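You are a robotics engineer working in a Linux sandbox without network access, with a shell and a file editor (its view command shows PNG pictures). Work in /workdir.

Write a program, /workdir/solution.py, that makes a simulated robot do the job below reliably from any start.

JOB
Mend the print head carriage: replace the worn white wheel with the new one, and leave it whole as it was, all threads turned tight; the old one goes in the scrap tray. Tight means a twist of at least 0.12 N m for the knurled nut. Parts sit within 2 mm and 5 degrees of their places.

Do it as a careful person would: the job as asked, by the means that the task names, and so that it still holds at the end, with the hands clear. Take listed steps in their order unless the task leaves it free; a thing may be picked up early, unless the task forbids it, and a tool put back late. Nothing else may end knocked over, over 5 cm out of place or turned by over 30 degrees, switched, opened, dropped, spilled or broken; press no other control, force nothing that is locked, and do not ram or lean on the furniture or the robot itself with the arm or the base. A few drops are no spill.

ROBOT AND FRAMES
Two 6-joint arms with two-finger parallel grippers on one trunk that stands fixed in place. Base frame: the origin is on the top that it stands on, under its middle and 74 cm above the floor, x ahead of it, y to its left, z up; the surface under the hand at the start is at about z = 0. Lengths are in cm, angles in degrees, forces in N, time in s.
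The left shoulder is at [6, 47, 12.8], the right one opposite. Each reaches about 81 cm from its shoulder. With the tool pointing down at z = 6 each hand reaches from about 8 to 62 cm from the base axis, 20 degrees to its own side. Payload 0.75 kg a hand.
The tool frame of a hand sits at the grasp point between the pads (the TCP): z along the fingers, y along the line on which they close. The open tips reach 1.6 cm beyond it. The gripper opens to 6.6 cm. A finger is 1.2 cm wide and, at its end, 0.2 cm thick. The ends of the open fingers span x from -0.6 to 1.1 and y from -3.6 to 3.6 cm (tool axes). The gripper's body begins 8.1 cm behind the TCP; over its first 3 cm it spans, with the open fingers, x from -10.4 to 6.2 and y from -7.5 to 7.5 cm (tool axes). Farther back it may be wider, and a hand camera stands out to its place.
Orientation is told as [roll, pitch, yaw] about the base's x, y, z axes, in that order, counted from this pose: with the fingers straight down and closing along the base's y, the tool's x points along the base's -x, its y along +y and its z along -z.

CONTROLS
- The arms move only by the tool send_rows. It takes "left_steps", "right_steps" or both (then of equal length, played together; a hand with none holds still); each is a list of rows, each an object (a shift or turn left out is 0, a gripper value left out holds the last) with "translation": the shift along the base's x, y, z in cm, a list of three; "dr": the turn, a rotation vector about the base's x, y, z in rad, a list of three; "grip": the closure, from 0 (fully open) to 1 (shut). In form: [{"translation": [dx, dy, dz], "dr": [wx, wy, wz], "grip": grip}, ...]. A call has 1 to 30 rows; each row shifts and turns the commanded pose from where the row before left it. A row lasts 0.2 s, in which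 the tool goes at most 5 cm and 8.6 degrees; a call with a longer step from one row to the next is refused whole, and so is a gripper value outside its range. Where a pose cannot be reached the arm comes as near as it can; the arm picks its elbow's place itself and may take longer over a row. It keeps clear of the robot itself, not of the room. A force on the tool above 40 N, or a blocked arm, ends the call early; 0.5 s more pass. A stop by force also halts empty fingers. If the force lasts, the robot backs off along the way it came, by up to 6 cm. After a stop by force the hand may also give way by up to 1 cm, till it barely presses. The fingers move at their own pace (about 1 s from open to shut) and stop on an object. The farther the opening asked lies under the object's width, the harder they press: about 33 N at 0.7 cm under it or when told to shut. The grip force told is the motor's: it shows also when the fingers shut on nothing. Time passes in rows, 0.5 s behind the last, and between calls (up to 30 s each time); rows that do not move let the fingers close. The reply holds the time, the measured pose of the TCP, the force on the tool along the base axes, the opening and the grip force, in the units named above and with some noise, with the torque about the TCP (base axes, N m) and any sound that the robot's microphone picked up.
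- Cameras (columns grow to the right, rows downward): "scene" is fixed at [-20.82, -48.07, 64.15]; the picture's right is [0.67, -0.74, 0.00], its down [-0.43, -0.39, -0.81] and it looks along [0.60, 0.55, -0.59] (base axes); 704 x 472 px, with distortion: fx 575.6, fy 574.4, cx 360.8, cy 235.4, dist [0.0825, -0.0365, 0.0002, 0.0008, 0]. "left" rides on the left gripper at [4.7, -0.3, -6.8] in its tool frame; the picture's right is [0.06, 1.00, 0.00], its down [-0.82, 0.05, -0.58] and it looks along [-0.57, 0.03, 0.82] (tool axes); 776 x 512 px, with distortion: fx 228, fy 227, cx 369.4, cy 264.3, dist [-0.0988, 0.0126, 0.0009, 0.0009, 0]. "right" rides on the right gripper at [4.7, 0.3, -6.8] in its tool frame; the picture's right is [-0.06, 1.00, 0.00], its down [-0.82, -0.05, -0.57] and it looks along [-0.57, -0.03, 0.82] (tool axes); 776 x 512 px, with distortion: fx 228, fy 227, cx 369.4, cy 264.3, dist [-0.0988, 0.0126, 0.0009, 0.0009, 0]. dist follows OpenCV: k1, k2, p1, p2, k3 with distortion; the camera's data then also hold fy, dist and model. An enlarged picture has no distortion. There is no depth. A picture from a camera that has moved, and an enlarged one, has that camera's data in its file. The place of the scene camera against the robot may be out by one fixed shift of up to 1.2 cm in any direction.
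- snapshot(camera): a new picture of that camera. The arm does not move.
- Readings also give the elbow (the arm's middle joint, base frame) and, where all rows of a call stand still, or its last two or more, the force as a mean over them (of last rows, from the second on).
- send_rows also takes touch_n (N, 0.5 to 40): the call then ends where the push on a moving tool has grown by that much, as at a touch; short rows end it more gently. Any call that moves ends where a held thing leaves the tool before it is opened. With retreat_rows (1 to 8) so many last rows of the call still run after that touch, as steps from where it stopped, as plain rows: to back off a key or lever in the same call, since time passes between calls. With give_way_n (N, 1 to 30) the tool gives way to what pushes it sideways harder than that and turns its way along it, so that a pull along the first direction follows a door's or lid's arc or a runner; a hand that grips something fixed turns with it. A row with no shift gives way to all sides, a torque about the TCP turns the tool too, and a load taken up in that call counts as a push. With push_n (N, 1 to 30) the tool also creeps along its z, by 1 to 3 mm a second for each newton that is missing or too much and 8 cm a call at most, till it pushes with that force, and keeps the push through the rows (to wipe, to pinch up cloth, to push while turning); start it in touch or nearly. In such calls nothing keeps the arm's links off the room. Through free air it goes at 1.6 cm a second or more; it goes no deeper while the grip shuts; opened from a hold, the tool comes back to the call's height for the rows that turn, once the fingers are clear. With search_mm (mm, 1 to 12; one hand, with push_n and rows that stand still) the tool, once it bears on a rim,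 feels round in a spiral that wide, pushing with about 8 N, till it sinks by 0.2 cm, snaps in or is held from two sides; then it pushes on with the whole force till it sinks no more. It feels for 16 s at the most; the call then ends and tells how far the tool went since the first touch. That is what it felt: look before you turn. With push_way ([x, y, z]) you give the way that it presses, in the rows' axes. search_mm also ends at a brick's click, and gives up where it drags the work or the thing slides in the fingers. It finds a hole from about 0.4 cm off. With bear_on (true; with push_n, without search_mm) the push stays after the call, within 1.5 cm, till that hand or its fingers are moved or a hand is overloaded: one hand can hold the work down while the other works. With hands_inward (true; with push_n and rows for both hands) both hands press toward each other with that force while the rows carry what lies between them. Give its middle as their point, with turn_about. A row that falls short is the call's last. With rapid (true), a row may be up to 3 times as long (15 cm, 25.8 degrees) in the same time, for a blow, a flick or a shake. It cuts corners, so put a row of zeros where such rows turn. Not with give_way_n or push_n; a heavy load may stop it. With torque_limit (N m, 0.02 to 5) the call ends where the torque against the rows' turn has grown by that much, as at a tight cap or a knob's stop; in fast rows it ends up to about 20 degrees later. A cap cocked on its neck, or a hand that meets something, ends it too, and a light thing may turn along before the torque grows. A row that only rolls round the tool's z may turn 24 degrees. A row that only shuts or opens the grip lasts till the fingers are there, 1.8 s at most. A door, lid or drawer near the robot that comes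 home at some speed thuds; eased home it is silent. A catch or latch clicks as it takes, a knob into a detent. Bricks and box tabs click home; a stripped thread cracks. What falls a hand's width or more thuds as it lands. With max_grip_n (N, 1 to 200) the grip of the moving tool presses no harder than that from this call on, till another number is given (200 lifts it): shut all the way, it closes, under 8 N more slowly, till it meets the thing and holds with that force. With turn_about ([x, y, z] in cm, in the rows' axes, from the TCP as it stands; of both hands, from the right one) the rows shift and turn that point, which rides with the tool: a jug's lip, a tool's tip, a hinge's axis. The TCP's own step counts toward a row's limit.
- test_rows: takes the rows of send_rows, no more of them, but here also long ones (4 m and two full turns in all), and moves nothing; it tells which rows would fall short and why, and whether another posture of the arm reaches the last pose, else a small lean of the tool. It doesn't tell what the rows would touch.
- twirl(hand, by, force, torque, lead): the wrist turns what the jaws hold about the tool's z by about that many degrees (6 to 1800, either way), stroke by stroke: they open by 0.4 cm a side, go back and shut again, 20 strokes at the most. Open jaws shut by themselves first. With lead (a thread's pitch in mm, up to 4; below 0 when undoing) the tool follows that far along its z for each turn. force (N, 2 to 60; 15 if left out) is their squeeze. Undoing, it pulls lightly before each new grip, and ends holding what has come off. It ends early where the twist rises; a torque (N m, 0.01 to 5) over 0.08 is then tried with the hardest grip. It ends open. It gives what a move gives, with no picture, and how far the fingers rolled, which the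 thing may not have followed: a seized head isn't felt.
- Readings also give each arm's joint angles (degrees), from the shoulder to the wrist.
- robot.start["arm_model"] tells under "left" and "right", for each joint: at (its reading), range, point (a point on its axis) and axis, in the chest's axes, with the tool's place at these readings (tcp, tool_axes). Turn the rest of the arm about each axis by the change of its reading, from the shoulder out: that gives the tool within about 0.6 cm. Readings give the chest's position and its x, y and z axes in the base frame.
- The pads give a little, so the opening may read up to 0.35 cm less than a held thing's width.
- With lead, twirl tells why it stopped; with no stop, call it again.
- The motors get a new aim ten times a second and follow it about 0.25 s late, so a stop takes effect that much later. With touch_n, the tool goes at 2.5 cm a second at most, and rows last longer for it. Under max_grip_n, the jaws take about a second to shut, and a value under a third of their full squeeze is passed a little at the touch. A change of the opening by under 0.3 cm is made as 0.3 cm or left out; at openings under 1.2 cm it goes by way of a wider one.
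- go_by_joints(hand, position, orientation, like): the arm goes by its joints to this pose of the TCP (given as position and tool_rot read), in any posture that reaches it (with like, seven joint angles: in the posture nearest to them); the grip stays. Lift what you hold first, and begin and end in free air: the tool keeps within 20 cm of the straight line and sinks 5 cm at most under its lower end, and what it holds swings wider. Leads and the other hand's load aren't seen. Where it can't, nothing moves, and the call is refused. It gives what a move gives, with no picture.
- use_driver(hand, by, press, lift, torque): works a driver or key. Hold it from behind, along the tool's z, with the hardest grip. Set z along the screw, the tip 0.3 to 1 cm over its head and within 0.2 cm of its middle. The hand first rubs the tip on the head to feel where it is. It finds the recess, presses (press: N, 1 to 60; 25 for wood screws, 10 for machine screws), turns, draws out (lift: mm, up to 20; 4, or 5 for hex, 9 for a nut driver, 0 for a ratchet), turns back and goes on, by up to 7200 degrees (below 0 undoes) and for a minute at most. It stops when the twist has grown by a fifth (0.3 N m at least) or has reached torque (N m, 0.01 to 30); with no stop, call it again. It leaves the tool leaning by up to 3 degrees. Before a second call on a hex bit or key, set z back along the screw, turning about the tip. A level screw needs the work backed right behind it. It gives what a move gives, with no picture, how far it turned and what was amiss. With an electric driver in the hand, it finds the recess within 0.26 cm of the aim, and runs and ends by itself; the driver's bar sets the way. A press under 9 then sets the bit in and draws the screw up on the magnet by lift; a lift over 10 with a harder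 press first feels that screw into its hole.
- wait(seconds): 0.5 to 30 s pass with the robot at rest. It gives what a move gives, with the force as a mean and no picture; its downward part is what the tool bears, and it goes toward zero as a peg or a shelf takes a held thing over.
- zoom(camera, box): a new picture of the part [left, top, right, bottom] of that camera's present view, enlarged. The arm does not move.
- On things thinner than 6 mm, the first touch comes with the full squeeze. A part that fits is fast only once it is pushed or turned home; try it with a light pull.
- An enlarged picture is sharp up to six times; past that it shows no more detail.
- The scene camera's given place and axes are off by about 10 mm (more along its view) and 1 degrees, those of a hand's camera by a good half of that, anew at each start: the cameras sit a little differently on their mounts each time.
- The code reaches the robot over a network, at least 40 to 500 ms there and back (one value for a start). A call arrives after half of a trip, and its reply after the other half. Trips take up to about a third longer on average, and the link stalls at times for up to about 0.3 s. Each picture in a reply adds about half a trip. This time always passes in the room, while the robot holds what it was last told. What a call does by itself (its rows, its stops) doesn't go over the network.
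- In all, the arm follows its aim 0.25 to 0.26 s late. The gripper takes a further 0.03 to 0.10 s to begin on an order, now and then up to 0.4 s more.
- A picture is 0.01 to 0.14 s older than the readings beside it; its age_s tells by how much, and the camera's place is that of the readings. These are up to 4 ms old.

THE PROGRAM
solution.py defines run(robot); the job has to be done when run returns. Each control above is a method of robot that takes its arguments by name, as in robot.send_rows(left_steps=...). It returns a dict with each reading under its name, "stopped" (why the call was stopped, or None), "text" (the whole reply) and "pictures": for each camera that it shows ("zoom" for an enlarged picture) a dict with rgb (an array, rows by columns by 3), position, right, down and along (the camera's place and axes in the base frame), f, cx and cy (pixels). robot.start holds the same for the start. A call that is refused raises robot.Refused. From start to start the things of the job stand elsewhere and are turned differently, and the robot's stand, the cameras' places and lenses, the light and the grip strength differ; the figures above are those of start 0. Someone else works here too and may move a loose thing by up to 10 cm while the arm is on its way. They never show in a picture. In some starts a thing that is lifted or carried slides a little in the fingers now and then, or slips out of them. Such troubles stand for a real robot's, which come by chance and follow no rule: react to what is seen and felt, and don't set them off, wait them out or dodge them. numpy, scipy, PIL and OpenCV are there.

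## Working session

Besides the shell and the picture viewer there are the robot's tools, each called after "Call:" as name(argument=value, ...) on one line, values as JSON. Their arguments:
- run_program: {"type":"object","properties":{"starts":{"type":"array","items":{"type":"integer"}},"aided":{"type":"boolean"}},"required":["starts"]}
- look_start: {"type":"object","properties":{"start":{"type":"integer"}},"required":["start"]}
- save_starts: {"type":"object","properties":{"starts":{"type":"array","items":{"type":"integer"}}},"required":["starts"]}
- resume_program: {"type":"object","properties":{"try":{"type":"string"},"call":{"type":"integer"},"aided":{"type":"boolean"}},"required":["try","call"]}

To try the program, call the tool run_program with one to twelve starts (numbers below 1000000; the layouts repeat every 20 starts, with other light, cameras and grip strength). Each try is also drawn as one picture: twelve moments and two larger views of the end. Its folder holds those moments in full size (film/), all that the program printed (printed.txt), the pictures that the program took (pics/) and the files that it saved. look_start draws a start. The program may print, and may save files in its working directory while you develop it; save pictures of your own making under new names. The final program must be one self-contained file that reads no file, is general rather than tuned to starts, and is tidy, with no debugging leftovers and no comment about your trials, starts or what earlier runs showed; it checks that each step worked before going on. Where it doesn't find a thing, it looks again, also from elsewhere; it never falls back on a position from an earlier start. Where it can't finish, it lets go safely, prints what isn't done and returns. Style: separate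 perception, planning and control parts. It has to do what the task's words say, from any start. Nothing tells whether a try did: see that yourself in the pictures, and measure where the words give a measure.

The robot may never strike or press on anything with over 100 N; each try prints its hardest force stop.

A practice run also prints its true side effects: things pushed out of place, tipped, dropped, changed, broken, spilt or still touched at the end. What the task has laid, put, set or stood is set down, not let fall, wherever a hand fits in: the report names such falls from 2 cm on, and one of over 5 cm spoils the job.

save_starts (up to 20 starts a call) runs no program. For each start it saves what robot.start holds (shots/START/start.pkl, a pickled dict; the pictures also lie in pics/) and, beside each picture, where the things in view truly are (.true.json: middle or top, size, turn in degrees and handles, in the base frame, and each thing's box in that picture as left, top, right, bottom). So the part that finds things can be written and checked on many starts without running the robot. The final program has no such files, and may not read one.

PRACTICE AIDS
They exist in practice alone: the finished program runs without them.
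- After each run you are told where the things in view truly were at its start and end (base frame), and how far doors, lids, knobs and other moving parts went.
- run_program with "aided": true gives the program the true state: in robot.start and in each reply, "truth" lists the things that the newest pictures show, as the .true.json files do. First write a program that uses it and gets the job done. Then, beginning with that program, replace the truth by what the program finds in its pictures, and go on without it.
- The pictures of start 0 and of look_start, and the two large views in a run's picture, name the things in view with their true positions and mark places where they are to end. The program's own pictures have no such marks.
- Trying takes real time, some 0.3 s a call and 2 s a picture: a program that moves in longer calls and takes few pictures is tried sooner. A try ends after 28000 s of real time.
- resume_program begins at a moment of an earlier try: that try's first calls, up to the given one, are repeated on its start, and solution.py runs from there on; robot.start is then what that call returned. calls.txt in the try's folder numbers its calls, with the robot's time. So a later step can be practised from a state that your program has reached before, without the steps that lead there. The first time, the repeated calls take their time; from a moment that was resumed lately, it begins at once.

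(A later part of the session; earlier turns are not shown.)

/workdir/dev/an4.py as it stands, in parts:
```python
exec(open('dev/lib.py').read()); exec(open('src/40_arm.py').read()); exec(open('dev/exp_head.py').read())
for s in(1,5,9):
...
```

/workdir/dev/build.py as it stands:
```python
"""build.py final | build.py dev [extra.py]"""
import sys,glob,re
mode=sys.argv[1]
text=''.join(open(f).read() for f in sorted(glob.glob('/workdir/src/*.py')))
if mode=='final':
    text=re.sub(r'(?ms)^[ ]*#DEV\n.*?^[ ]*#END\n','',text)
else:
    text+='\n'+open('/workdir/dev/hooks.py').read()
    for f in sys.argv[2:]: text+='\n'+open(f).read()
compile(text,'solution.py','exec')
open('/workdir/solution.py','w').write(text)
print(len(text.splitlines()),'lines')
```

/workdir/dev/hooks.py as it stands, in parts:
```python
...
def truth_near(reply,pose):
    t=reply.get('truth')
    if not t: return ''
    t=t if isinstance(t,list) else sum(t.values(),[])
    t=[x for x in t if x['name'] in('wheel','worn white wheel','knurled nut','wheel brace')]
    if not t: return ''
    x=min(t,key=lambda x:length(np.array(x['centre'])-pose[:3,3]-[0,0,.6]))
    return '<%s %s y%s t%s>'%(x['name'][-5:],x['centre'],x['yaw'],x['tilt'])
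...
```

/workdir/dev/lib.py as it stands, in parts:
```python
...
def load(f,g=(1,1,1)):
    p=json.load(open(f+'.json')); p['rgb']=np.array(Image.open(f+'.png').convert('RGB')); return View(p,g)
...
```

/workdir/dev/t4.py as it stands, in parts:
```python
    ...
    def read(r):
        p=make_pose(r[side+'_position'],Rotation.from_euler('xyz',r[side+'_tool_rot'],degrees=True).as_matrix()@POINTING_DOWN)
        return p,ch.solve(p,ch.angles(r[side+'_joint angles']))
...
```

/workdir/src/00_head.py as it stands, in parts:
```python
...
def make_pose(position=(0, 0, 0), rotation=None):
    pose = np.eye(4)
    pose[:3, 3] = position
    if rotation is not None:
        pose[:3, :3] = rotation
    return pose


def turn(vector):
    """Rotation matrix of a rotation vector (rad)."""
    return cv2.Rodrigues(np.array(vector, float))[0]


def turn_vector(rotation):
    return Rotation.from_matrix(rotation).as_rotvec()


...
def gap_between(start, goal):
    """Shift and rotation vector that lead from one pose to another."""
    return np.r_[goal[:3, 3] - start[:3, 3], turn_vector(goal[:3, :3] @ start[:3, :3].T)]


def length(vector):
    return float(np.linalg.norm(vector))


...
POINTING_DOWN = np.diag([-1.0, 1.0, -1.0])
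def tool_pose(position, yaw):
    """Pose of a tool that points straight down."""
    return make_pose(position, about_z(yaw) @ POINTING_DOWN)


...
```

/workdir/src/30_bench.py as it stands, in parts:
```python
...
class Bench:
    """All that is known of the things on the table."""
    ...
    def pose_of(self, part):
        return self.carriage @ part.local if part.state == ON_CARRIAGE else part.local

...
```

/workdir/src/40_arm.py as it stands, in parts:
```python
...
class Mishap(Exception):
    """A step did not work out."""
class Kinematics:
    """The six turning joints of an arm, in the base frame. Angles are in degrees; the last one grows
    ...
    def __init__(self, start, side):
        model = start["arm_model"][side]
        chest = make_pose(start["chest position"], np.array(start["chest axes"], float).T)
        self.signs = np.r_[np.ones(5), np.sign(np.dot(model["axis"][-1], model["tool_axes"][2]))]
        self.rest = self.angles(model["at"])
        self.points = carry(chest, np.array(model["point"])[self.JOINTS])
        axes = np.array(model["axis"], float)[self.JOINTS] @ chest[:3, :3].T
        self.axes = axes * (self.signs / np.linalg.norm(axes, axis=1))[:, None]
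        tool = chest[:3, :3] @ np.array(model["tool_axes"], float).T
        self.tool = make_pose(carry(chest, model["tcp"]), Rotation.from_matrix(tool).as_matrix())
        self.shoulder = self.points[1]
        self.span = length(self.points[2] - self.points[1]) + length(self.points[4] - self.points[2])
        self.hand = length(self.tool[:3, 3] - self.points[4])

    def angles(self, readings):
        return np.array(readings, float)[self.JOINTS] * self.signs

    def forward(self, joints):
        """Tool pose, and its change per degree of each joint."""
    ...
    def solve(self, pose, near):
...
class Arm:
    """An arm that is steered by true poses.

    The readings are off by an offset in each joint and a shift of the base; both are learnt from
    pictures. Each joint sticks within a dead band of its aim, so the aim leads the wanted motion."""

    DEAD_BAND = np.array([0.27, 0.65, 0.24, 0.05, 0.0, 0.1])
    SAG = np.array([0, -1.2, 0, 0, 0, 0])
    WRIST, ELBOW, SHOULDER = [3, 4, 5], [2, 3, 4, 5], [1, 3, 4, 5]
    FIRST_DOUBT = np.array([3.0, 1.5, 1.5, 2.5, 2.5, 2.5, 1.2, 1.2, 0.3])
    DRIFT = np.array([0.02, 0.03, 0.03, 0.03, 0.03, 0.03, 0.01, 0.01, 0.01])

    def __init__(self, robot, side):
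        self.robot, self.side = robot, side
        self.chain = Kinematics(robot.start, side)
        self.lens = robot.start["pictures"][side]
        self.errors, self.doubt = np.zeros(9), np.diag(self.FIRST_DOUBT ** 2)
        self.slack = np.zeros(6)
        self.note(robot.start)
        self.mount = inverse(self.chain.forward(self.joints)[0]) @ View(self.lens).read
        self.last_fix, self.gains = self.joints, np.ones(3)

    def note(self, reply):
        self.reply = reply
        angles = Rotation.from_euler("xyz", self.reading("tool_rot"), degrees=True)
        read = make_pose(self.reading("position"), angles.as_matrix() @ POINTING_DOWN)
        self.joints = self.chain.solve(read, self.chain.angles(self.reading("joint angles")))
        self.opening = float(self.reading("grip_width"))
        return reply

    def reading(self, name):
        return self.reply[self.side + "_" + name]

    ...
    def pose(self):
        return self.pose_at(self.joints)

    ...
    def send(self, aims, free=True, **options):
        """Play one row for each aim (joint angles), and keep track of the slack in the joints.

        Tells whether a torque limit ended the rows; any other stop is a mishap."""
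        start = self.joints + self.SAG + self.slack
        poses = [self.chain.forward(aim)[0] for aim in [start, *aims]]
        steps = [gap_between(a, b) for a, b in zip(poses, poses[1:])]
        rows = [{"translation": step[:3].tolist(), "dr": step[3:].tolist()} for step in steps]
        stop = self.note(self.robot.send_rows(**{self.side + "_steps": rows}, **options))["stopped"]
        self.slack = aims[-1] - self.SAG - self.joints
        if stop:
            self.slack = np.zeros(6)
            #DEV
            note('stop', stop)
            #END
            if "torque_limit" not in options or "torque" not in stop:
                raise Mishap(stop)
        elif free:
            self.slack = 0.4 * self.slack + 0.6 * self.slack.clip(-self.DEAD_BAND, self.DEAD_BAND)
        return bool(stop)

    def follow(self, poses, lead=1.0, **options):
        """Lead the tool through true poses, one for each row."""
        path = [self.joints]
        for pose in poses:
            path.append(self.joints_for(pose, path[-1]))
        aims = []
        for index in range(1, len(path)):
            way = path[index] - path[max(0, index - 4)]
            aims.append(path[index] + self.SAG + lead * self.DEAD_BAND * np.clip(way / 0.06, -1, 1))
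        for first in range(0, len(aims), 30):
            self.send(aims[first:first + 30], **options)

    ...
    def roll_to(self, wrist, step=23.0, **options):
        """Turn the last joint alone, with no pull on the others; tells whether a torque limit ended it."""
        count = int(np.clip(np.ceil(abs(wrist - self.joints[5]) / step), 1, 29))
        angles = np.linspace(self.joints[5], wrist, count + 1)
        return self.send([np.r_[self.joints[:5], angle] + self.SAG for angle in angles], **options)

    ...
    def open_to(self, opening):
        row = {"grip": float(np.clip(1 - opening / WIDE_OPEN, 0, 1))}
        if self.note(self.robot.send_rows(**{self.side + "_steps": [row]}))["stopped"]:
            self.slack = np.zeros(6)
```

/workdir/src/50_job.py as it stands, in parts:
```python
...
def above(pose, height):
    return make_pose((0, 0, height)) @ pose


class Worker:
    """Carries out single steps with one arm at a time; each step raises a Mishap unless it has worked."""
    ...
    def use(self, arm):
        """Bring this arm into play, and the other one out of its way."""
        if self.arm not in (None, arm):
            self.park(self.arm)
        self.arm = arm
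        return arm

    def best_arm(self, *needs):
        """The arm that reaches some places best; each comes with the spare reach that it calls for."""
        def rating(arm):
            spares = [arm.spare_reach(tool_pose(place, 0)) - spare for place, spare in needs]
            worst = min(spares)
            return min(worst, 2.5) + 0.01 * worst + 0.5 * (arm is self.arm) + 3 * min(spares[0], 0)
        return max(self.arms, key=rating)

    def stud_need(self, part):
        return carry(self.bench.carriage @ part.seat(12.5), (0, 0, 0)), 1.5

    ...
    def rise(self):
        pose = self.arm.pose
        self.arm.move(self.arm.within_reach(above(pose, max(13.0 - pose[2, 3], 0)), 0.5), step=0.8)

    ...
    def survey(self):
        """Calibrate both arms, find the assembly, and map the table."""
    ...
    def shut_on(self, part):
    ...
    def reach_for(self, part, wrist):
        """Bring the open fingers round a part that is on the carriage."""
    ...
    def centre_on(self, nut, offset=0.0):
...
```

```bash
cd /workdir && cat > dev/cmd.py <<'E'
import sys,pickle,glob
for f in sorted(glob.glob('/workdir/src/*.py')): exec(compile(open(f).read(),f,'exec'))
np.set_printoptions(precision=2,suppress=True,linewidth=220)
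def readpose(r,side): return make_pose(r[side+'_position'],Rotation.from_euler('xyz',r[side+'_tool_rot'],degrees=True).as_matrix()@POINTING_DOWN)
def track(d,side,first=None):
    st,calls=pickle.load(open(d+'/log.pkl','rb')); ch=Kinematics(st,side)
    cmd=readpose(st,side) if first is None else first; out=[]; qc=ch.angles(st[side+'_joint angles'])
    for n,name,k,r in calls:
        if name!='send_rows' or side+'_steps' not in k: continue
        for x in k[side+'_steps']:
            cmd=make_pose(cmd[:3,3]+x.get('translation',[0,0,0]),turn(x.get('dr',[0,0,0]))@cmd[:3,:3])
        q=ch.solve(readpose(r,side),ch.angles(r[side+'_joint angles'])); qc=ch.solve(cmd,q)
        out.append((n,k,r,q,qc,cmd))
    return st,ch,out
if __name__=='__main__':
    st,ch,out=track(sys.argv[1],sys.argv[2]); print(st[sys.argv[2]+'_position'],st[sys.argv[2]+'_tool_rot'],ch.hand)
    for n,k,r,q,qc,cmd in out:
        if int(sys.argv[3])<=n<=int(sys.argv[4]): print(n,len(k[sys.argv[2]+'_steps']),q,qc-q,r[sys.argv[2]+'_grip_width'],r['stopped'] or '')
E
python3 dev/cmd.py runs/014_start5 left 0 197; python3 dev/cmd.py runs/014_start5 right 0 90
```

```text
[32.96, 12.61, 23.49] [0.9, 0.8, -0.4] 19.974388601406552
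2 3 [ 55.96  -3.02  81.01  -0.07 101.47 -55.69] [ 0.08 -0.83  1.5   0.15 -0.53 -0.15] 6.61 
4 1 [ 55.93  -3.38  81.5    0.07 101.31 -55.69] [ 0.11 -0.47  1.01  0.01 -0.37 -0.15] 3.99 
6 1 [ 55.94  -3.45  81.62  -0.02 101.56 -55.69] [ 0.09 -0.4   0.89  0.1  -0.63 -0.16] 6.61 
9 3 [ 69.03 -11.5   90.77   2.76  99.61 -69.31] [ 0.09 -0.23  0.85  0.52 -0.6  -0.28] 6.61 
11 5 [ 47.73  18.97  53.35   2.93 107.6  -49.1 ] [-0.08  0.93 -1.46 -0.08  0.51  0.49] 6.61 
13 9 [ 45.97 -37.25 113.74   2.73 101.48 -46.63] [ 0.37 -0.08  1.55 -0.01 -0.72 -0.16] 6.61 
176 30 [ 63.5   21.94  74.85   2.88  82.96 132.36] [ 0.29 -0.85  1.43  0.   -3.13  0.59] 6.61 
177 3 [ 63.86  27.46  69.2    2.87  82.53 145.72] [ 0.19 -1.22  3.21  0.4  -4.09  0.72] 6.61 
178 1 [ 63.94  27.61  69.59   2.76  82.18 145.74] [ 0.11 -1.38  2.82  0.5  -3.73  0.7 ] 3.19 
180 1 [ 63.91  27.59  69.72   3.05  82.86 145.98] [-0.13 -1.41  2.49  0.56 -3.49  0.5 ] 3.19 
181 4 [ 63.96  27.68  73.34   2.88  77.95 145.94] [ 0.18 -1.15  2.83  0.42 -3.68  0.27] 3.19 
182 1 [ 64.    27.68  73.81   3.05  77.72 145.85] [-0.16 -1.26  2.78  0.5  -3.73  0.33] 3.19 
183 2 [ 64.    27.7   73.83   3.05  77.63 165.57] [-0.3  -1.13  2.2   0.94 -3.24  1.16] 3.19 
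184 1 [ 63.98  27.68  73.93   2.59  77.37 165.92] [-0.27 -1.1   2.11  0.77 -3.47  0.35] 3.19 
185 1 [ 63.96  27.74  73.93   2.58  76.88 165.76] [-0.27 -1.17  2.21  0.76 -3.23  0.27] 3.19 
186 1 [ 63.97  27.7   74.02   2.56  76.74 165.65] [-0.28 -1.13  2.13  0.79 -3.08  0.38] 1.94 
187 16 [  64.11   27.53   74.24    2.24   76.57 -165.14] [-0.58 -0.56  1.35  1.53 -2.26 -0.05] 1.94 
188 1 [  64.09   27.53   74.28    2.36   76.32 -165.98] [-0.56 -0.56  1.31  1.41 -2.01  0.79] 3.23 
189 16 [ 62.07  27.5   74.07   1.63  75.45 165.19] [ 1.67 -1.06  2.33  1.79 -1.99  1.89] 3.19 
190 5 [ 62.11  28.01  72.9    1.79  77.18 164.33] [ 2.79 -0.36  2.21  2.42 -1.69  0.63] 3.15 
191 4 [ 62.09  27.97  72.84   1.95  77.52 163.87] [ 3.9  -0.18  2.61  2.82 -1.59  0.65] 3.12 
192 4 [ 62.2   28.11  72.32   2.31  78.08 163.31] [ 4.89 -0.11  3.15  2.92 -1.88  1.04] 3.12 
193 4 [ 62.71  27.42  72.57   2.23  77.93 163.3 ] [ 5.46 -0.22  3.21  3.17 -1.75  1.25] 3.08 
194 4 [ 62.7   27.85  72.3    1.94  77.86 163.35] [ 6.17  0.52  3.54  3.83 -1.61  1.42] 3.04 
195 4 [ 62.69  28.01  72.17   1.94  77.83 163.36] [ 6.93  0.71  3.92  4.34 -1.49  1.57] 3.0 
196 1 [ 62.58  27.92  72.35   1.75  77.8  163.43] [ 7.04  0.8   3.74  4.53 -1.46  1.5 ] 3.38 
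197 3 [ 64.5   26.41  70.6    2.34  82.01 163.46] [ 4.4  -0.34  2.88  3.3  -2.66  1.1 ] 3.5 
[31.29, -16.2, 23.5] [-0.9, 0.8, 0.4] 19.974668958458366
1 6 [ 48.04 -37.31 113.58   0.12 102.63  48.12] [-0.73 -0.08  1.72 -0.16 -0.91 -0.69] 6.61 
14 5 [ 55.69  -3.11  82.25  -0.05 101.56  55.53] [ 0.14  0.57 -0.19  0.18 -0.5   0.04] 6.61 
16 1 [ 55.78  -3.17  82.33   0.12 101.29  55.56] [ 0.05  0.63 -0.28  0.01 -0.23  0.02] 3.99 
18 1 [ 55.74  -3.11  82.2    0.09 101.57  55.51] [ 0.09  0.57 -0.14  0.04 -0.52  0.07] 6.61 
21 3 [ 67.99 -11.65  90.42   3.21 101.21  70.2 ] [-0.52 -0.88  1.65  0.68 -0.61 -0.41] 6.61 
23 5 [ 45.98  18.95  52.86   3.65 109.64  49.15] [-0.16  0.17  0.26 -0.08 -0.44 -0.74] 6.61 
25 6 [51.05 24.27 59.96  3.64 96.87 53.04] [ 0.06  0.03  1.08 -0.01 -0.54  0.01] 6.61 
28 13 [ 69.8   27.96  70.29   3.85  82.86 146.71] [-0.47 -0.46  1.76  1.36 -2.08 -0.62] 6.61 
29 1 [ 69.78  28.01  70.38   4.02  82.83 146.76] [-0.45 -0.51  1.67  1.19 -2.05 -0.67] 3.19 
31 2 [ 70.13  27.78  70.42   3.52  82.66 147.17] [-0.26 -1.69  1.25  1.12 -1.73 -0.51] 3.19 
32 2 [ 70.2   27.67  70.55   3.49  82.87 147.26] [-0.2  -1.88  1.05  1.03 -1.61 -0.37] 3.19 
33 1 [ 70.19  27.53  70.51   3.47  83.27 147.28] [-0.1  -1.96  0.92  0.96 -1.81 -0.22] 3.19 
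34 3 [ 70.34  27.98  73.3    3.16  79.41 147.77] [-0.15 -0.4   1.1   1.2  -1.5  -0.61] 3.19 
35 1 [ 70.34  27.96  73.35   3.08  79.7  147.8 ] [-0.43 -1.06  1.07  1.46 -1.95 -0.89] 3.19 
36 1 [ 70.34  27.95  73.37   3.22  79.66 147.77] [-0.42 -1.07  1.09  1.49 -2.17 -1.03] 3.19 
37 1 [ 70.38  27.97  73.32   3.18  79.18 147.79] [-0.46 -1.11  1.16  1.63 -1.93 -1.21] 3.19 
38 2 [ 70.33  27.96  73.41   3.25  78.69 165.22] [-0.24 -1.37  1.51  1.11 -2.09 -0.04] 3.19 
39 1 [ 70.33  27.94  73.43   3.62  78.86 165.46] [-0.3  -1.35  1.56  1.44 -2.52 -0.9 ] 3.19 
40 1 [ 70.38  27.96  73.4    3.75  78.8  165.47] [-0.34 -1.39  1.62  1.42 -2.63 -1.12] 3.19 
41 1 [ 70.34  27.95  73.43   3.97  78.75 165.19] [-0.3  -1.38  1.59  1.19 -2.58 -0.83] 1.98 
42 16 [  70.63   28.21   72.88    3.29   79.31 -164.5 ] [-0.26 -1.88  2.51  1.09 -3.59 -1.65] 1.98 
43 1 [  70.6    28.14   73.02    3.48   78.81 -165.19] [-0.24 -1.81  2.37  0.91 -3.09 -0.96] 3.27 
44 16 [ 70.76  28.19  72.87   3.47  78.93 165.42] [-0.33 -1.31  1.69  1.13 -2.39 -0.03] 3.27 
45 1 [ 70.76  28.17  73.12   2.83  78.72 166.15] [-0.18 -1.23  1.27  1.03 -1.79 -0.79] 3.27 
46 1 [ 70.77  28.1   73.17   2.78  78.93 166.17] [-0.18 -1.19  1.46  1.05 -1.98 -1.25] 3.27 
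47 1 [ 70.79  28.16  73.13   2.71  79.2  166.12] [-0.2  -1.24  1.49  1.12 -2.25 -1.19] 1.98 
48 16 [  71.06   28.23   72.87    2.38   79.46 -164.81] [-0.25 -1.68  2.29  0.95 -3.14 -1.59] 1.98 
49 1 [  71.04   28.23   73.29    2.54   78.93 -165.68] [-0.23 -1.68  1.87  0.79 -2.61 -0.72] 3.27 
50 16 [ 71.18  28.27  72.54   2.68  79.41 165.33] [-0.33 -1.35  1.88  1.04 -2.36  0.11] 3.27 
51 1 [ 71.21  28.25  72.63   2.11  79.49 165.77] [-0.21 -1.3   1.35  0.72 -1.98 -0.36] 3.27 
52 1 [ 70.77  28.47  72.52   3.28  80.11 165.04] [-0.74 -0.6   0.85  1.14 -2.07 -0.92] 3.27 
53 1 [ 70.7   28.54  72.41   2.94  79.86 165.02] [-0.29 -1.34  1.35  0.8  -2.27 -0.82] 3.27 
54 1 [ 70.84  28.51  72.46   2.67  79.66 165.1 ] [-0.43 -1.32  1.29  1.07 -2.06 -0.9 ] 1.98 
55 16 [  70.86   28.59   72.18    2.62   79.93 -164.93] [-0.29 -1.64  1.97  0.65 -2.9  -1.48] 1.98 
56 1 [  70.87   28.53   72.27    2.49   79.85 -165.4 ] [-0.3  -1.59  1.89  0.78 -2.82 -1.01] 3.27 
57 16 [ 70.94  28.61  71.72   2.55  79.94 165.74] [-0.58 -1.23  1.61  1.27 -2.08 -0.6 ] 3.27 
58 1 [ 70.9   28.61  71.79   2.6   80.08 165.89] [-0.48 -1.17  1.17  1.01 -1.46 -0.84] 3.27 
59 1 [ 70.9   28.59  71.85   2.58  80.98 165.84] [-0.51 -1.14  1.19  0.98 -2.1  -0.97] 3.27 
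60 1 [ 70.89  28.66  71.67   2.35  80.71 165.86] [-0.51 -1.23  1.41  1.13 -2.15 -1.07] 3.27 
61 1 [ 70.93  28.6   71.82   2.31  80.82 165.91] [-0.55 -1.17  1.26  1.18 -2.26 -1.12] 1.98 
62 16 [  71.11   28.83   71.16    2.16   81.36 -165.06] [-0.48 -1.62  2.21  0.66 -3.3  -1.55] 1.94 
63 1 [  71.14   28.82   71.23    1.99   81.15 -165.61] [-0.52 -1.61  2.14  0.82 -3.09 -1.  ] 3.27 
65 16 [ 71.13  28.77  71.15   2.17  81.01 165.14] [-0.55 -0.99  1.26  1.11 -2.01  0.  ] 3.27 
66 1 [ 71.12  28.82  71.07   2.15  81.11 165.63] [-0.56 -1.07  1.24  1.   -2.05 -0.81] 3.27 
67 1 [ 71.13  28.82  71.07   2.05  81.09 165.66] [-0.56 -1.07  1.25  1.1  -2.03 -0.84] 1.94 
68 16 [  71.08   28.88   70.76    2.17   81.39 -164.99] [-0.32 -1.44  2.05  0.6  -3.04 -1.35] 1.94 
69 1 [  71.07   28.87   70.79    2.11   81.2  -165.6 ] [-0.31 -1.43  2.02  0.66 -2.84 -0.74] 3.23 
70 16 [ 71.06  28.93  70.59   2.25  81.51 165.67] [-0.54 -1.09  1.41  1.07 -2.35 -0.21] 3.23 
71 1 [ 71.06  28.93  71.22   2.25  80.87 165.75] [-0.55 -1.02  1.22  1.   -1.83 -0.41] 3.23 
72 1 [ 71.07  28.97  71.17   2.2   81.07 165.78] [-0.56 -1.06  1.27  1.05 -2.03 -0.44] 1.94 
73 16 [  71.14   28.99   70.91    2.11   81.25 -164.73] [-0.4  -1.39  1.99  0.7  -2.98 -1.4 ] 1.94 
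74 1 [  71.11   28.96   71.09    2.05   80.92 -165.35] [-0.38 -1.36  1.82  0.76 -2.66 -0.78] 3.23 
75 16 [ 71.07  29.01  70.83   2.11  81.35 165.9 ] [-0.47 -1.07  1.29  1.12 -2.35 -0.38] 3.23 
76 1 [ 71.15  28.97  70.85   2.06  81.13 166.28] [-0.55 -1.03  1.27  1.17 -2.13 -0.76] 1.94 
77 16 [  71.05   28.94   70.68    2.08   81.43 -164.8 ] [-0.29 -1.29  1.76  0.71 -2.96 -1.5 ] 1.94 
78 1 [  71.05   29.02   70.53    1.97   81.55 -165.28] [-0.3  -1.37  1.91  0.81 -3.08 -1.02] 3.23 
80 1 [  71.04   28.98   70.55    2.15   82.25 -165.39] [-0.38 -1.38  1.73  1.01 -2.59 -0.64] 3.23 
81 1 [  70.67   28.57   71.76    3.18   80.98 -165.56] [-0.68 -2.63  2.55  1.03 -3.2  -1.06] 3.23 
82 1 [  70.6    28.5    71.93    3.37   81.27 -166.04] [-0.33 -1.69  1.28  0.8  -2.63 -0.74] 3.23 
83 1 [  70.6    28.48   71.71    3.36   81.5  -166.04] [-0.4  -1.74  1.27  0.9  -2.77 -0.64] 3.23 
84 1 [  70.56   28.45   71.71    3.44   81.41 -166.09] [-0.36 -1.73  1.6   0.86 -2.97 -0.56] 3.23 
85 1 [  70.59   28.44   71.67    3.41   81.36 -166.05] [-0.44 -1.75  1.65  1.   -3.05 -0.59] 3.23 
86 1 [  70.56   28.48   71.56    3.46   81.21 -166.09] [-0.38 -1.8   1.71  0.88 -2.83 -0.65] 3.23 
87 1 [  70.62   28.47   71.5     3.51   81.47 -166.03] [-0.43 -1.79  1.77  0.83 -3.09 -0.71] 1.94 
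88 1 [  70.55   28.47   70.85    3.55   81.92 -166.17] [-0.67 -2.48  1.74  0.74 -3.11 -0.71] 1.94 
90 1 [  70.53   28.32   70.26    3.47   82.78 -166.24] [-0.26 -2.53  1.52  0.76 -2.9  -0.42] 1.94 
```

```bash
cd /workdir && cat > dev/cmd2.py <<'E'
exec(open('dev/cmd.py').read().split("if __name__")[0])
d,side=sys.argv[1:3]
st,calls=pickle.load(open(d+'/log.pkl','rb')); ch=Kinematics(st,side)
q0=ch.solve(readpose(st,side),ch.angles(st[side+'_joint angles']))
first=ch.forward(q0+Arm.SAG)[0]; print('first',first[:3,3],np.degrees(turn_vector(first[:3,:3]@POINTING_DOWN.T)))
first[:3,:3]=POINTING_DOWN
st,ch,out=track(d,side,first)
for n,k,r,q,qc,cmd in out:
    rows=k[side+'_steps']; e=''
    if len(rows)>10:
        ax=np.array(rows[5]['dr']); ax/=length(ax); z=cmd[:3,2]; ax*=np.sign(ax@z); e=np.degrees(ax-z)[:2]
    if int(sys.argv[3])<=n<=int(sys.argv[4]): print(n,len(rows),q,qc-q,r[side+'_grip_width'],e,r['stopped'] or '')
E
python3 dev/cmd2.py runs/014_start5 left 0 190; python3 dev/cmd2.py runs/014_start5 right 28 79
```

```text
first [32.82 12.79 24.4 ] [-0.04  0.05 -0.41]
2 3 [ 55.96  -3.02  81.01  -0.07 101.47 -55.69] [ 0.2  -1.71  0.72 -0.01 -0.06 -0.65] 6.61  
4 1 [ 55.93  -3.38  81.5    0.07 101.31 -55.69] [ 0.23 -1.35  0.23 -0.15  0.09 -0.65] 3.99  
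6 1 [ 55.94  -3.45  81.62  -0.02 101.56 -55.69] [ 0.22 -1.27  0.11 -0.06 -0.16 -0.66] 6.61  
9 3 [ 69.03 -11.5   90.77   2.76  99.61 -69.31] [ 0.53 -1.05 -0.11  0.07  0.04 -1.15] 6.61  
11 5 [ 47.73  18.97  53.35   2.93 107.6  -49.1 ] [-0.11 -0.   -1.84 -0.07  0.63  0.05] 6.61  
13 9 [ 45.97 -37.25 113.74   2.73 101.48 -46.63] [ 0.23 -0.91  0.23  0.05  0.23 -0.53] 6.61  
176 30 [ 63.5   21.94  74.85   2.88  82.96 132.36] [ 0.36 -0.67 -0.63 -0.04 -0.04  0.02] 6.61 [0.99 0.33] 
177 3 [ 63.86  27.46  69.2    2.87  82.53 145.72] [ 0.37 -1.11  1.23  0.06 -1.06 -0.02] 6.61  
178 1 [ 63.94  27.61  69.59   2.76  82.18 145.74] [ 0.29 -1.27  0.84  0.17 -0.71 -0.04] 3.19  
180 1 [ 63.91  27.59  69.72   3.05  82.86 145.98] [ 0.05 -1.29  0.5   0.23 -0.47 -0.25] 3.19  
181 4 [ 63.96  27.68  73.34   2.88  77.95 145.94] [ 0.35 -1.18  1.05  0.08 -0.73 -0.49] 3.19  
182 1 [ 64.    27.68  73.81   3.05  77.72 145.85] [ 0.02 -1.3   1.02  0.15 -0.78 -0.44] 3.19  
183 2 [ 64.    27.7   73.83   3.05  77.63 165.57] [ 0.03 -1.28  0.62  0.19 -0.53  0.13] 3.19  
184 1 [ 63.98  27.68  73.93   2.59  77.37 165.92] [ 0.07 -1.25  0.53  0.02 -0.75 -0.66] 3.19  
185 1 [ 63.96  27.74  73.93   2.58  76.88 165.76] [ 0.06 -1.33  0.63  0.02 -0.51 -0.74] 3.19  
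186 1 [ 63.97  27.7   74.02   2.56  76.74 165.65] [ 0.05 -1.29  0.54  0.05 -0.36 -0.64] 1.94  
187 16 [  64.11   27.53   74.24    2.24   76.57 -165.14] [-0.08 -1.03  0.28  0.37 -0.2  -1.33] 1.94 [ 0.12 -0.14] 
188 1 [  64.09   27.53   74.28    2.36   76.32 -165.98] [-0.06 -1.03  0.23  0.25  0.05 -0.49] 3.23  
189 16 [ 62.07  27.5   74.07   1.63  75.45 165.19] [ 2.01 -1.23  0.77  1.03  0.71  0.85] 3.19 [ 0.44 -0.22] 
190 5 [ 62.11  28.01  72.9    1.79  77.18 164.33] [ 3.11 -0.5   0.62  1.71  1.03 -0.37] 3.15  
first [ 31.14 -16.38  24.33] [0.02 0.03 0.41]
28 13 [ 69.8   27.96  70.29   3.85  82.86 146.71] [ 0.11 -1.08  1.11  0.14 -0.69  0.64] 6.61 [0.6  2.11] 
29 1 [ 69.78  28.01  70.38   4.02  82.83 146.76] [ 0.13 -1.12  1.02 -0.03 -0.66  0.59] 3.19  
31 2 [ 70.13  27.78  70.42   3.52  82.66 147.17] [ 0.32 -2.24  0.5  -0.11 -0.27  0.75] 3.19  
32 2 [ 70.2   27.67  70.55   3.49  82.87 147.26] [ 0.39 -2.42  0.26 -0.2  -0.14  0.88] 3.19  
33 1 [ 70.19  27.53  70.51   3.47  83.27 147.28] [ 0.49 -2.49  0.11 -0.26 -0.33  1.03] 3.19  
34 3 [ 70.34  27.98  73.3    3.16  79.41 147.77] [ 0.44 -1.06  0.51 -0.03 -0.1   0.7 ] 3.19  
35 1 [ 70.34  27.96  73.35   3.08  79.7  147.8 ] [ 0.16 -1.71  0.45  0.22 -0.54  0.43] 3.19  
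36 1 [ 70.34  27.95  73.37   3.22  79.66 147.77] [ 0.16 -1.72  0.47  0.25 -0.76  0.3 ] 3.19  
37 1 [ 70.38  27.97  73.32   3.18  79.18 147.79] [ 0.13 -1.76  0.54  0.38 -0.53  0.12] 3.19  
38 2 [ 70.33  27.96  73.41   3.25  78.69 165.22] [ 0.29 -1.75  0.46 -0.02 -0.14  1.23] 3.19  
39 1 [ 70.33  27.94  73.43   3.62  78.86 165.46] [ 0.23 -1.75  0.52  0.29 -0.59  0.4 ] 3.19  
40 1 [ 70.38  27.96  73.4    3.75  78.8  165.47] [ 0.2  -1.79  0.58  0.27 -0.7   0.19] 3.19  
41 1 [ 70.34  27.95  73.43   3.97  78.75 165.19] [ 0.24 -1.78  0.55  0.04 -0.65  0.47] 1.98  
42 16 [  70.63   28.21   72.88    3.29   79.31 -164.5 ] [ 0.1  -1.95  0.95  0.36 -1.   -0.6 ] 1.98 [-0.43 -0.33] 
43 1 [  70.6    28.14   73.02    3.48   78.81 -165.19] [ 0.13 -1.88  0.81  0.17 -0.5   0.09] 3.27  
44 16 [ 70.76  28.19  72.87   3.47  78.93 165.42] [ 0.21 -1.69  0.63 -0.   -0.44  1.25] 3.27 [-0.08 -0.19] 
45 1 [ 70.76  28.17  73.12   2.83  78.72 166.15] [ 0.35 -1.61  0.22 -0.1   0.16  0.46] 3.27  
46 1 [ 70.77  28.1   73.17   2.78  78.93 166.17] [ 0.35 -1.57  0.42 -0.08 -0.04  0.01] 3.27  
47 1 [ 70.79  28.16  73.13   2.71  79.2  166.12] [ 0.33 -1.63  0.46 -0.01 -0.32  0.06] 1.98  
48 16 [  71.06   28.23   72.87    2.38   79.46 -164.81] [ 0.13 -1.75  0.74  0.23 -0.55 -0.57] 1.98 [-0.16 -0.2 ] 
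49 1 [  71.04   28.23   73.29    2.54   78.93 -165.68] [ 0.14 -1.75  0.32  0.06 -0.03  0.3 ] 3.27  
50 16 [ 71.18  28.27  72.54   2.68  79.41 165.33] [ 0.21 -1.72  0.83 -0.08 -0.41  1.36] 3.27 [-0.04 -0.27] 
51 1 [ 71.21  28.25  72.63   2.11  79.49 165.77] [ 0.32 -1.66  0.3  -0.4  -0.02  0.85] 3.27  
52 1 [ 70.77  28.47  72.52   3.28  80.11 165.04] [-0.21 -0.99 -0.16  0.01 -0.17  0.32] 3.27  
53 1 [ 70.7   28.54  72.41   2.94  79.86 165.02] [ 0.24 -1.73  0.31 -0.33 -0.35  0.42] 3.27  
54 1 [ 70.84  28.51  72.46   2.67  79.66 165.1 ] [ 0.1  -1.7   0.26 -0.06 -0.15  0.34] 1.98  
55 16 [  70.86   28.59   72.18    2.62   79.93 -164.93] [ 0.09 -1.69  0.4  -0.07 -0.31 -0.48] 1.98 [-0.19 -0.24] 
56 1 [  70.87   28.53   72.27    2.49   79.85 -165.4 ] [ 0.07 -1.64  0.32  0.06 -0.23 -0.01] 3.27  
57 16 [ 70.94  28.61  71.72   2.55  79.94 165.74] [-0.05 -1.6   0.55  0.15 -0.14  0.63] 3.27 [ 0.08 -0.37] 
58 1 [ 70.9   28.61  71.79   2.6   80.08 165.89] [ 0.06 -1.53  0.11 -0.1   0.48  0.37] 3.27  
59 1 [ 70.9   28.59  71.85   2.58  80.98 165.84] [ 0.02 -1.5   0.13 -0.13 -0.17  0.24] 3.27  
60 1 [ 70.89  28.66  71.67   2.35  80.71 165.86] [ 0.02 -1.59  0.35  0.02 -0.21  0.14] 3.27  
61 1 [ 70.93  28.6   71.82   2.31  80.82 165.91] [-0.02 -1.53  0.21  0.07 -0.32  0.09] 1.98  
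62 16 [  71.11   28.83   71.16    2.16   81.36 -165.06] [-0.11 -1.65  0.63 -0.05 -0.71 -0.57] 1.94 [-0.3  -0.29] 
63 1 [  71.14   28.82   71.23    1.99   81.15 -165.61] [-0.14 -1.64  0.56  0.11 -0.5  -0.02] 3.27  
65 16 [ 71.13  28.77  71.15   2.17  81.01 165.14] [-0.02 -1.34  0.19  0.   -0.07  1.2 ] 3.27 [ 0.07 -0.29] 
66 1 [ 71.12  28.82  71.07   2.15  81.11 165.63] [-0.02 -1.42  0.18 -0.11 -0.11  0.38] 3.27  
67 1 [ 71.13  28.82  71.07   2.05  81.09 165.66] [-0.03 -1.43  0.18 -0.01 -0.09  0.36] 1.94  
68 16 [  71.08   28.88   70.76    2.17   81.39 -164.99] [ 0.05 -1.46  0.45 -0.11 -0.43 -0.38] 1.94 [-0.03 -0.15] 
69 1 [  71.07   28.87   70.79    2.11   81.2  -165.6 ] [ 0.06 -1.45  0.42 -0.05 -0.24  0.23] 3.23  
70 16 [ 71.06  28.93  70.59   2.25  81.51 165.67] [-0.01 -1.42  0.31 -0.03 -0.39  0.98] 3.23 [ 0.06 -0.11] 
71 1 [ 71.06  28.93  71.22   2.25  80.87 165.75] [-0.02 -1.37  0.16 -0.1   0.12  0.78] 3.23  
72 1 [ 71.07  28.97  71.17   2.2   81.07 165.78] [-0.03 -1.41  0.2  -0.05 -0.08  0.75] 1.94  
73 16 [  71.14   28.99   70.91    2.11   81.25 -164.73] [-0.03 -1.42  0.4  -0.01 -0.38 -0.43] 1.94 [-0.16 -0.19] 
74 1 [  71.11   28.96   71.09    2.05   80.92 -165.35] [-0.01 -1.39  0.22  0.06 -0.06  0.19] 3.23  
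75 16 [ 71.07  29.01  70.83   2.11  81.35 165.9 ] [ 0.06 -1.41  0.21  0.02 -0.39  0.81] 3.23 [ 0.02 -0.14] 
76 1 [ 71.15  28.97  70.85   2.06  81.13 166.28] [-0.02 -1.37  0.19  0.06 -0.18  0.43] 1.94  
77 16 [  71.05   28.94   70.68    2.08   81.43 -164.8 ] [ 0.07 -1.31  0.15 -0.   -0.35 -0.53] 1.94 [-0.03 -0.17] 
78 1 [  71.05   29.02   70.53    1.97   81.55 -165.28] [ 0.07 -1.39  0.3   0.11 -0.47 -0.05] 3.23  
```

```bash
cd /workdir && ls runs/ && python3 - <<'E'
import pickle
for d in('012_start5','013_start5'):
    st,calls=pickle.load(open('runs/%s/log.pkl'%d,'rb')); print(d,calls[0][0],calls[-1][0],len(calls),[(c[0],c[3]['stopped']) for c in calls if c[3].get('stopped')])
E
head -3 runs/013_start5/calls.txt; tail -3 runs/013_start5/calls.txt; cat runs/013_start5/notes.txt | tail -32 | cut -c1-200
```

```text
002_start5
003_start5
004_start1
004_start5
004_start9
005_start9
006_start5
007_start0
007_start5
008_start5
009_start20
009_start21
009_start22
009_start23
009_start24
009_start26
009_start27
009_start28
009_start31
009_start35
009_start37
009_start38
010_start40
010_start5
011_start1
011_start40
011_start5
011_start9
012_start1
012_start40
012_start5
012_start9
013_start5
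014_start1
014_start5
014_start9
012_start5 1 315 315 []
013_start5 312 547 236 []
1 1.8 s send_rows
2 3.1 s send_rows
3 3.2 s snapshot
545 760.5 s send_rows
546 760.6 s zoom
547 762.5 s send_rows
517 725s    t -103.80 0.09 [0.19, -0.01, 0.13] <d nut [21.0, -0.1, 9.1] y20.0 t0> None
518 726s    t -93.95 0.15 [0.28, -0.01, 0.1] <d nut [21.0, -0.1, 9.1] y10.0 t0> None
519 728s    t -83.98 0.03 [0.18, -0.07, 0.09] <d nut [21.0, -0.1, 9.2] y0.0 t1> None
520 729s    t -74.19 0.22 [0.21, -0.05, 0.05] <d nut [21.0, -0.1, 9.2] y-10.0 t1> None
521 730s    t -64.24 0.05 [-0.02, 0.08, 0.15] <d nut [21.0, -0.1, 9.2] y-20.0 t1> None
522 731s    t -53.87 -0.37 [0.16, 0.17, 0.11] <d nut [21.1, -0.2, 9.2] y-31.0 t2> None
523 732s    t -43.95 0.07 [0.05, 0.09, 0.15] <d nut [21.1, -0.2, 9.2] y-41.0 t2> None
524 734s    t -33.72 -0.23 [0.1, 0.1, 0.1] <d nut [21.0, -0.2, 9.2] y-51.0 t2> None
525 735s    t -23.90 0.18 [0.02, 0.07, 0.18] <d nut [21.0, -0.2, 9.2] y-61.0 t2> None
526 736s    t -13.63 -0.27 [-0.08, 0.26, 0.1] <d nut [21.0, -0.1, 9.2] y-71.0 t2> None
527 738s    t -3.67 0.04 [0.04, 0.04, 0.14] <d nut [20.9, -0.1, 9.2] y-81.0 t2> None
528 739s    t 6.60 -0.26 [-0.05, 0.24, 0.11] <d nut [20.9, 0.0, 9.1] y-91.0 t2> None
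529 740s    t 16.59 0.01 [-0.08, 0.31, 0.11] <d nut [20.9, 0.1, 9.1] y-101.0 t2> None
530 742s    t 26.68 -0.09 [0.18, 0.19, 0.11] <d nut [20.9, 0.1, 9.2] y-111.0 t2> None
531 743s    t 37.05 -0.38 [0.03, 0.18, 0.12] <d nut [20.9, 0.1, 9.2] y-122.0 t2> None
532 744s    t 46.97 0.09 [0.08, 0.14, 0.21] <d nut [21.0, 0.2, 9.2] y-133.0 t2> None
533 745s    t 56.83 0.14 [-0.04, 0.22, 0.31] <d nut [21.0, 0.2, 9.2] y-142.0 t2> None
534 746s    t 66.64 0.19 [0.18, 0.08, 0.34] <d nut [21.0, 0.2, 9.2] y-148.0 t3> None
535 748s    t 76.70 -0.06 [0.05, 0.06, 0.25] <d nut [21.0, 0.3, 9.3] y-148.0 t3> None
536 749s    t 86.53 0.17 [0.01, 0.06, 0.35] <d nut [21.0, 0.3, 9.3] y-148.0 t3> None
537 750s    t 96.49 0.04 [-0.01, 0.06, 0.43] <d nut [21.0, 0.3, 9.3] y-148.0 t4> None
538 752s    t 106.70 -0.21 [-0.02, 0.1, 0.3] <d nut [21.0, 0.4, 9.3] y-148.0 t4> None
539 753s    t 117.14 -0.43 [-0.08, 0.17, 0.29] <d nut [21.0, 0.4, 9.3] y-148.0 t4> None
540 754s    t 126.98 0.15 [-0.44, 0.28, 0.35] <d nut [21.0, 0.3, 9.3] y-148.0 t4> None
541 755s    t 137.47 -0.49 [-0.42, 0.29, 0.22] <d nut [21.0, 0.3, 9.3] y-148.0 t4> None
542 756s    t 147.63 -0.16 [-0.45, 0.25, 0.2] <d nut [21.0, 0.2, 9.2] y-148.0 t3> None
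543 758s    t 158.11 -0.49 [-0.39, 0.37, 0.17] <d nut [21.0, 0.2, 9.2] y-148.0 t3> None
544 759s    t 168.34 -0.23 [0.05, 0.19, 0.16] <d nut [21.0, 0.1, 9.1] y-147.0 t1> None
544 759s do 1.79 168.34 None [0.05, 0.19, 0.16] <d nut [21.0, 0.1, 9.1] y-147.0 t1>
546 760s inspect 1.00 0.89 inn [ 0.1  0.9  0.1 -0.3  0.1 -0. ] car [ 0.2 -0.  -0.1 -0.1 -0.  -0.1] up 0.03
546 760s seated nut 1 1.00 74 [-0.01 -0.01 -0.03] 0.21
547 762s === done
```

```bash
cd /workdir && python3 - <<'E'
import re
p='src/40_arm.py'; s=open(p).read()
s=s.replace('''        self.shoulder = self.points[1]
''','''        self.points[5], self.axes[5] = self.tool[:3, 3], self.tool[:3, 2]
        self.shoulder = self.points[1]
''')
s=s.replace('''        self.slack = np.zeros(6)
        self.note(robot.start)
''','''        self.note(robot.start)
        self.sag = self.FIRST_SAG
        self.command = self.chain.forward(self.joints + self.sag)[0]
''')
s=s.replace("    SAG = np.array([0, -1.2, 0, 0, 0, 0])","    FIRST_SAG = np.array([0, -1.2, 0, 0, 0, 0])")
old=s[s.index("        start = self.joints + self.SAG + self.slack"):s.index("    def follow(")]
new='''        poses = [self.command] + [self.chain.forward(aim + self.sag)[0] for aim in aims]
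        steps = [gap_between(a, b) for a, b in zip(poses, poses[1:])]
        rows = [{"translation": step[:3].tolist(), "dr": step[3:].tolist()} for step in steps]
        stop = self.note(self.robot.send_rows(**{self.side + "_steps": rows}, **options))["stopped"]
        self.command, slack = poses[-1], aims[-1] - self.joints
        if stop:
            self.command = self.chain.forward(self.joints + self.sag)[0]
            #DEV
            note('stop', stop)
            #END
            if "torque_limit" not in options or "torque" not in stop:
                raise Mishap(stop)
        elif free:
            self.sag = self.sag + 0.6 * (slack - slack.clip(-self.DEAD_BAND, self.DEAD_BAND))
        return bool(stop)

'''
s=s.replace(old,new).replace(" + self.SAG","")
s=s.replace("            self.slack = np.zeros(6)\n","            self.command = self.chain.forward(self.joints + self.sag)[0]\n")
open(p,'w').write(s)
E
grep -n "SAG\|slack" src/*.py
cat > dev/x1.py <<'E'
def probe(arm,tag):
    """free-air dither with known rows"""
    R=ROBOT[0]; note('probe',tag)
    w=arm.joints[5]
    for a in (-150,-60,30,120,30,-60,-150,w):
        arm.roll_to(a); note('  roll',a,arm.joints,arm.chain.solve(arm.command,arm.joints)-arm.joints)
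def goto(arm,pose):
    e=Rotation.from_matrix(pose[:3,:3]@POINTING_DOWN.T).as_euler('xyz',degrees=True)
    r=arm.note(ROBOT[0].go_by_joints(hand=arm.side,position=pose[:3,3].tolist(),orientation=e.tolist(),like=list(arm.reading('joint angles'))))
    arm.command=pose; note('goto',pose[:3,3],e,r['text'],arm.chain.solve(pose,arm.joints)-arm.joints)
def _run(robot):
    bench=Bench(); w=Worker(robot,bench); JOB[0]=w
    arm=w.arms[0]
    goto(arm,tool_pose((27,8,22),20)); probe(arm,'after goto')
    goto(arm,arm.command); goto(arm,above(arm.command,1.0)); probe(arm,'after goto 2')
    w.survey()
    nut=bench.nuts[0]; arm=w.use(w.best_arm(w.stud_need(nut)))
    goto(arm,arm.command)
    w.reach_for(nut,-150)
    for k,step in enumerate((10.5,6.0,23.0)):
        w.centre_on(nut); w.shut_on(nut); b=arm.joints[5]; c=arm.command
        note('before',arm.joints,arm.chain.solve(arm.command,arm.joints)-arm.joints,arm.reading('moment'))
        st=arm.roll_to(b+70,step=step,torque_limit=0.15)
        note('after',st,arm.joints,arm.reading('moment'),arm.reply['text'],truth_near(arm.reply,bench.pose_of(nut)))
        arm.open_to(nut.gape); note('opened',arm.joints)
        w.rise(); probe(arm,'after torque stop'); goto(arm,arm.command); probe(arm,'after goto')
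        w.reach_for(nut,-150)
    w.rise()
E
python3 dev/build.py dev dev/x1.py
```

```text
src/40_arm.py:64:    FIRST_SAG = np.array([0, -1.2, 0, 0, 0, 0])
src/40_arm.py:75:        self.sag = self.FIRST_SAG
src/40_arm.py:156:        """Play one row for each aim (joint angles), and keep track of the slack in the joints.
src/40_arm.py:163:        self.command, slack = poses[-1], aims[-1] - self.joints
src/40_arm.py:172:            self.sag = self.sag + 0.6 * (slack - slack.clip(-self.DEAD_BAND, self.DEAD_BAND))
1839 lines
```

Call:
run_program(starts=[5], aided=true)

```text
start 5: the program ran to its end; ended at 76 s after 61 calls; force stops 0; side effects: none; picture: runs/015_start5/film.png
truly, at the start (base frame, cm): wheel middle [32.5, -9.0, 0.5], turned -155.0 degrees; wheel middle [27.0, 2.6, 6.0], turned -90.0 degrees; wheel middle [27.0, -2.6, 6.0], turned -90.0 degrees; wheel brace middle [24.0, 0.0, 7.4], turned -90.0 degrees; knurled nut middle [21.0, 0.0, 9.1], turned -90.0 degrees; knurled nut middle [27.0, 2.6, 9.1], turned -90.0 degrees; knurled nut middle [27.0, -2.6, 9.1], turned -90.0 degrees; worn white wheel middle [21.0, 0.0, 6.0], turned -90.0 degrees; scrap top [25.4, 12.3, 0.4], turned 172.0 degrees; scrap tray middle [25.4, 12.3, 1.1], turned 172.0 degrees; carriage leaflet middle [52.0, 4.7, 13.3], turned -81.0 degrees; spare print head middle [24.0, 0.0, 5.3], turned -90.0 degrees; motor pinion middle [29.0, -37.0, 0.7], turned -90.0 degrees; belt pulley middle [36.5, -37.5, 0.7], turned -90.0 degrees; double gear middle [21.0, -36.0, 1.2], turned -90.0 degrees; output gear middle [30.0, -45.0, 2.0], turned -90.0 degrees
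truly, at the end (base frame, cm): wheel middle [32.5, -9.0, 0.5], turned -155.0 degrees; wheel middle [26.9, 2.6, 6.0], turned -91.0 degrees; wheel middle [26.9, -2.5, 6.0], turned -90.0 degrees; wheel brace middle [23.9, 0.1, 7.4], turned -90.0 degrees; knurled nut middle [21.0, 0.0, 9.1], turned -88.0 degrees; knurled nut middle [27.0, 2.6, 9.1], turned -90.0 degrees; knurled nut middle [27.0, -2.6, 9.1], turned -90.0 degrees; worn white wheel middle [20.9, 0.0, 6.0], turned -90.0 degrees; scrap top [25.4, 12.3, 0.4], turned 172.0 degrees; spare print head middle [24.0, 0.0, 5.3], turned -90.0 degrees; scrap tray middle [25.4, 12.3, 1.1], turned 172.0 degrees; carriage leaflet middle [52.0, 4.7, 13.3], turned -81.0 degrees; double gear middle [21.0, -36.0, 1.2], turned -90.0 degrees; motor pinion middle [29.0, -37.0, 0.7], turned -90.0 degrees; belt pulley middle [36.5, -37.5, 0.7], turned -90.0 degrees
truly, parts that move: motor shaft turns from 0 (shut) to 360 (open) degrees: -0 at the start, -0 to -0 on the way, -0 at the end
CRASH Mishap('stopped in row 8 (right hand): the held thing left the tool; the commanded pose is now the measured one')
```

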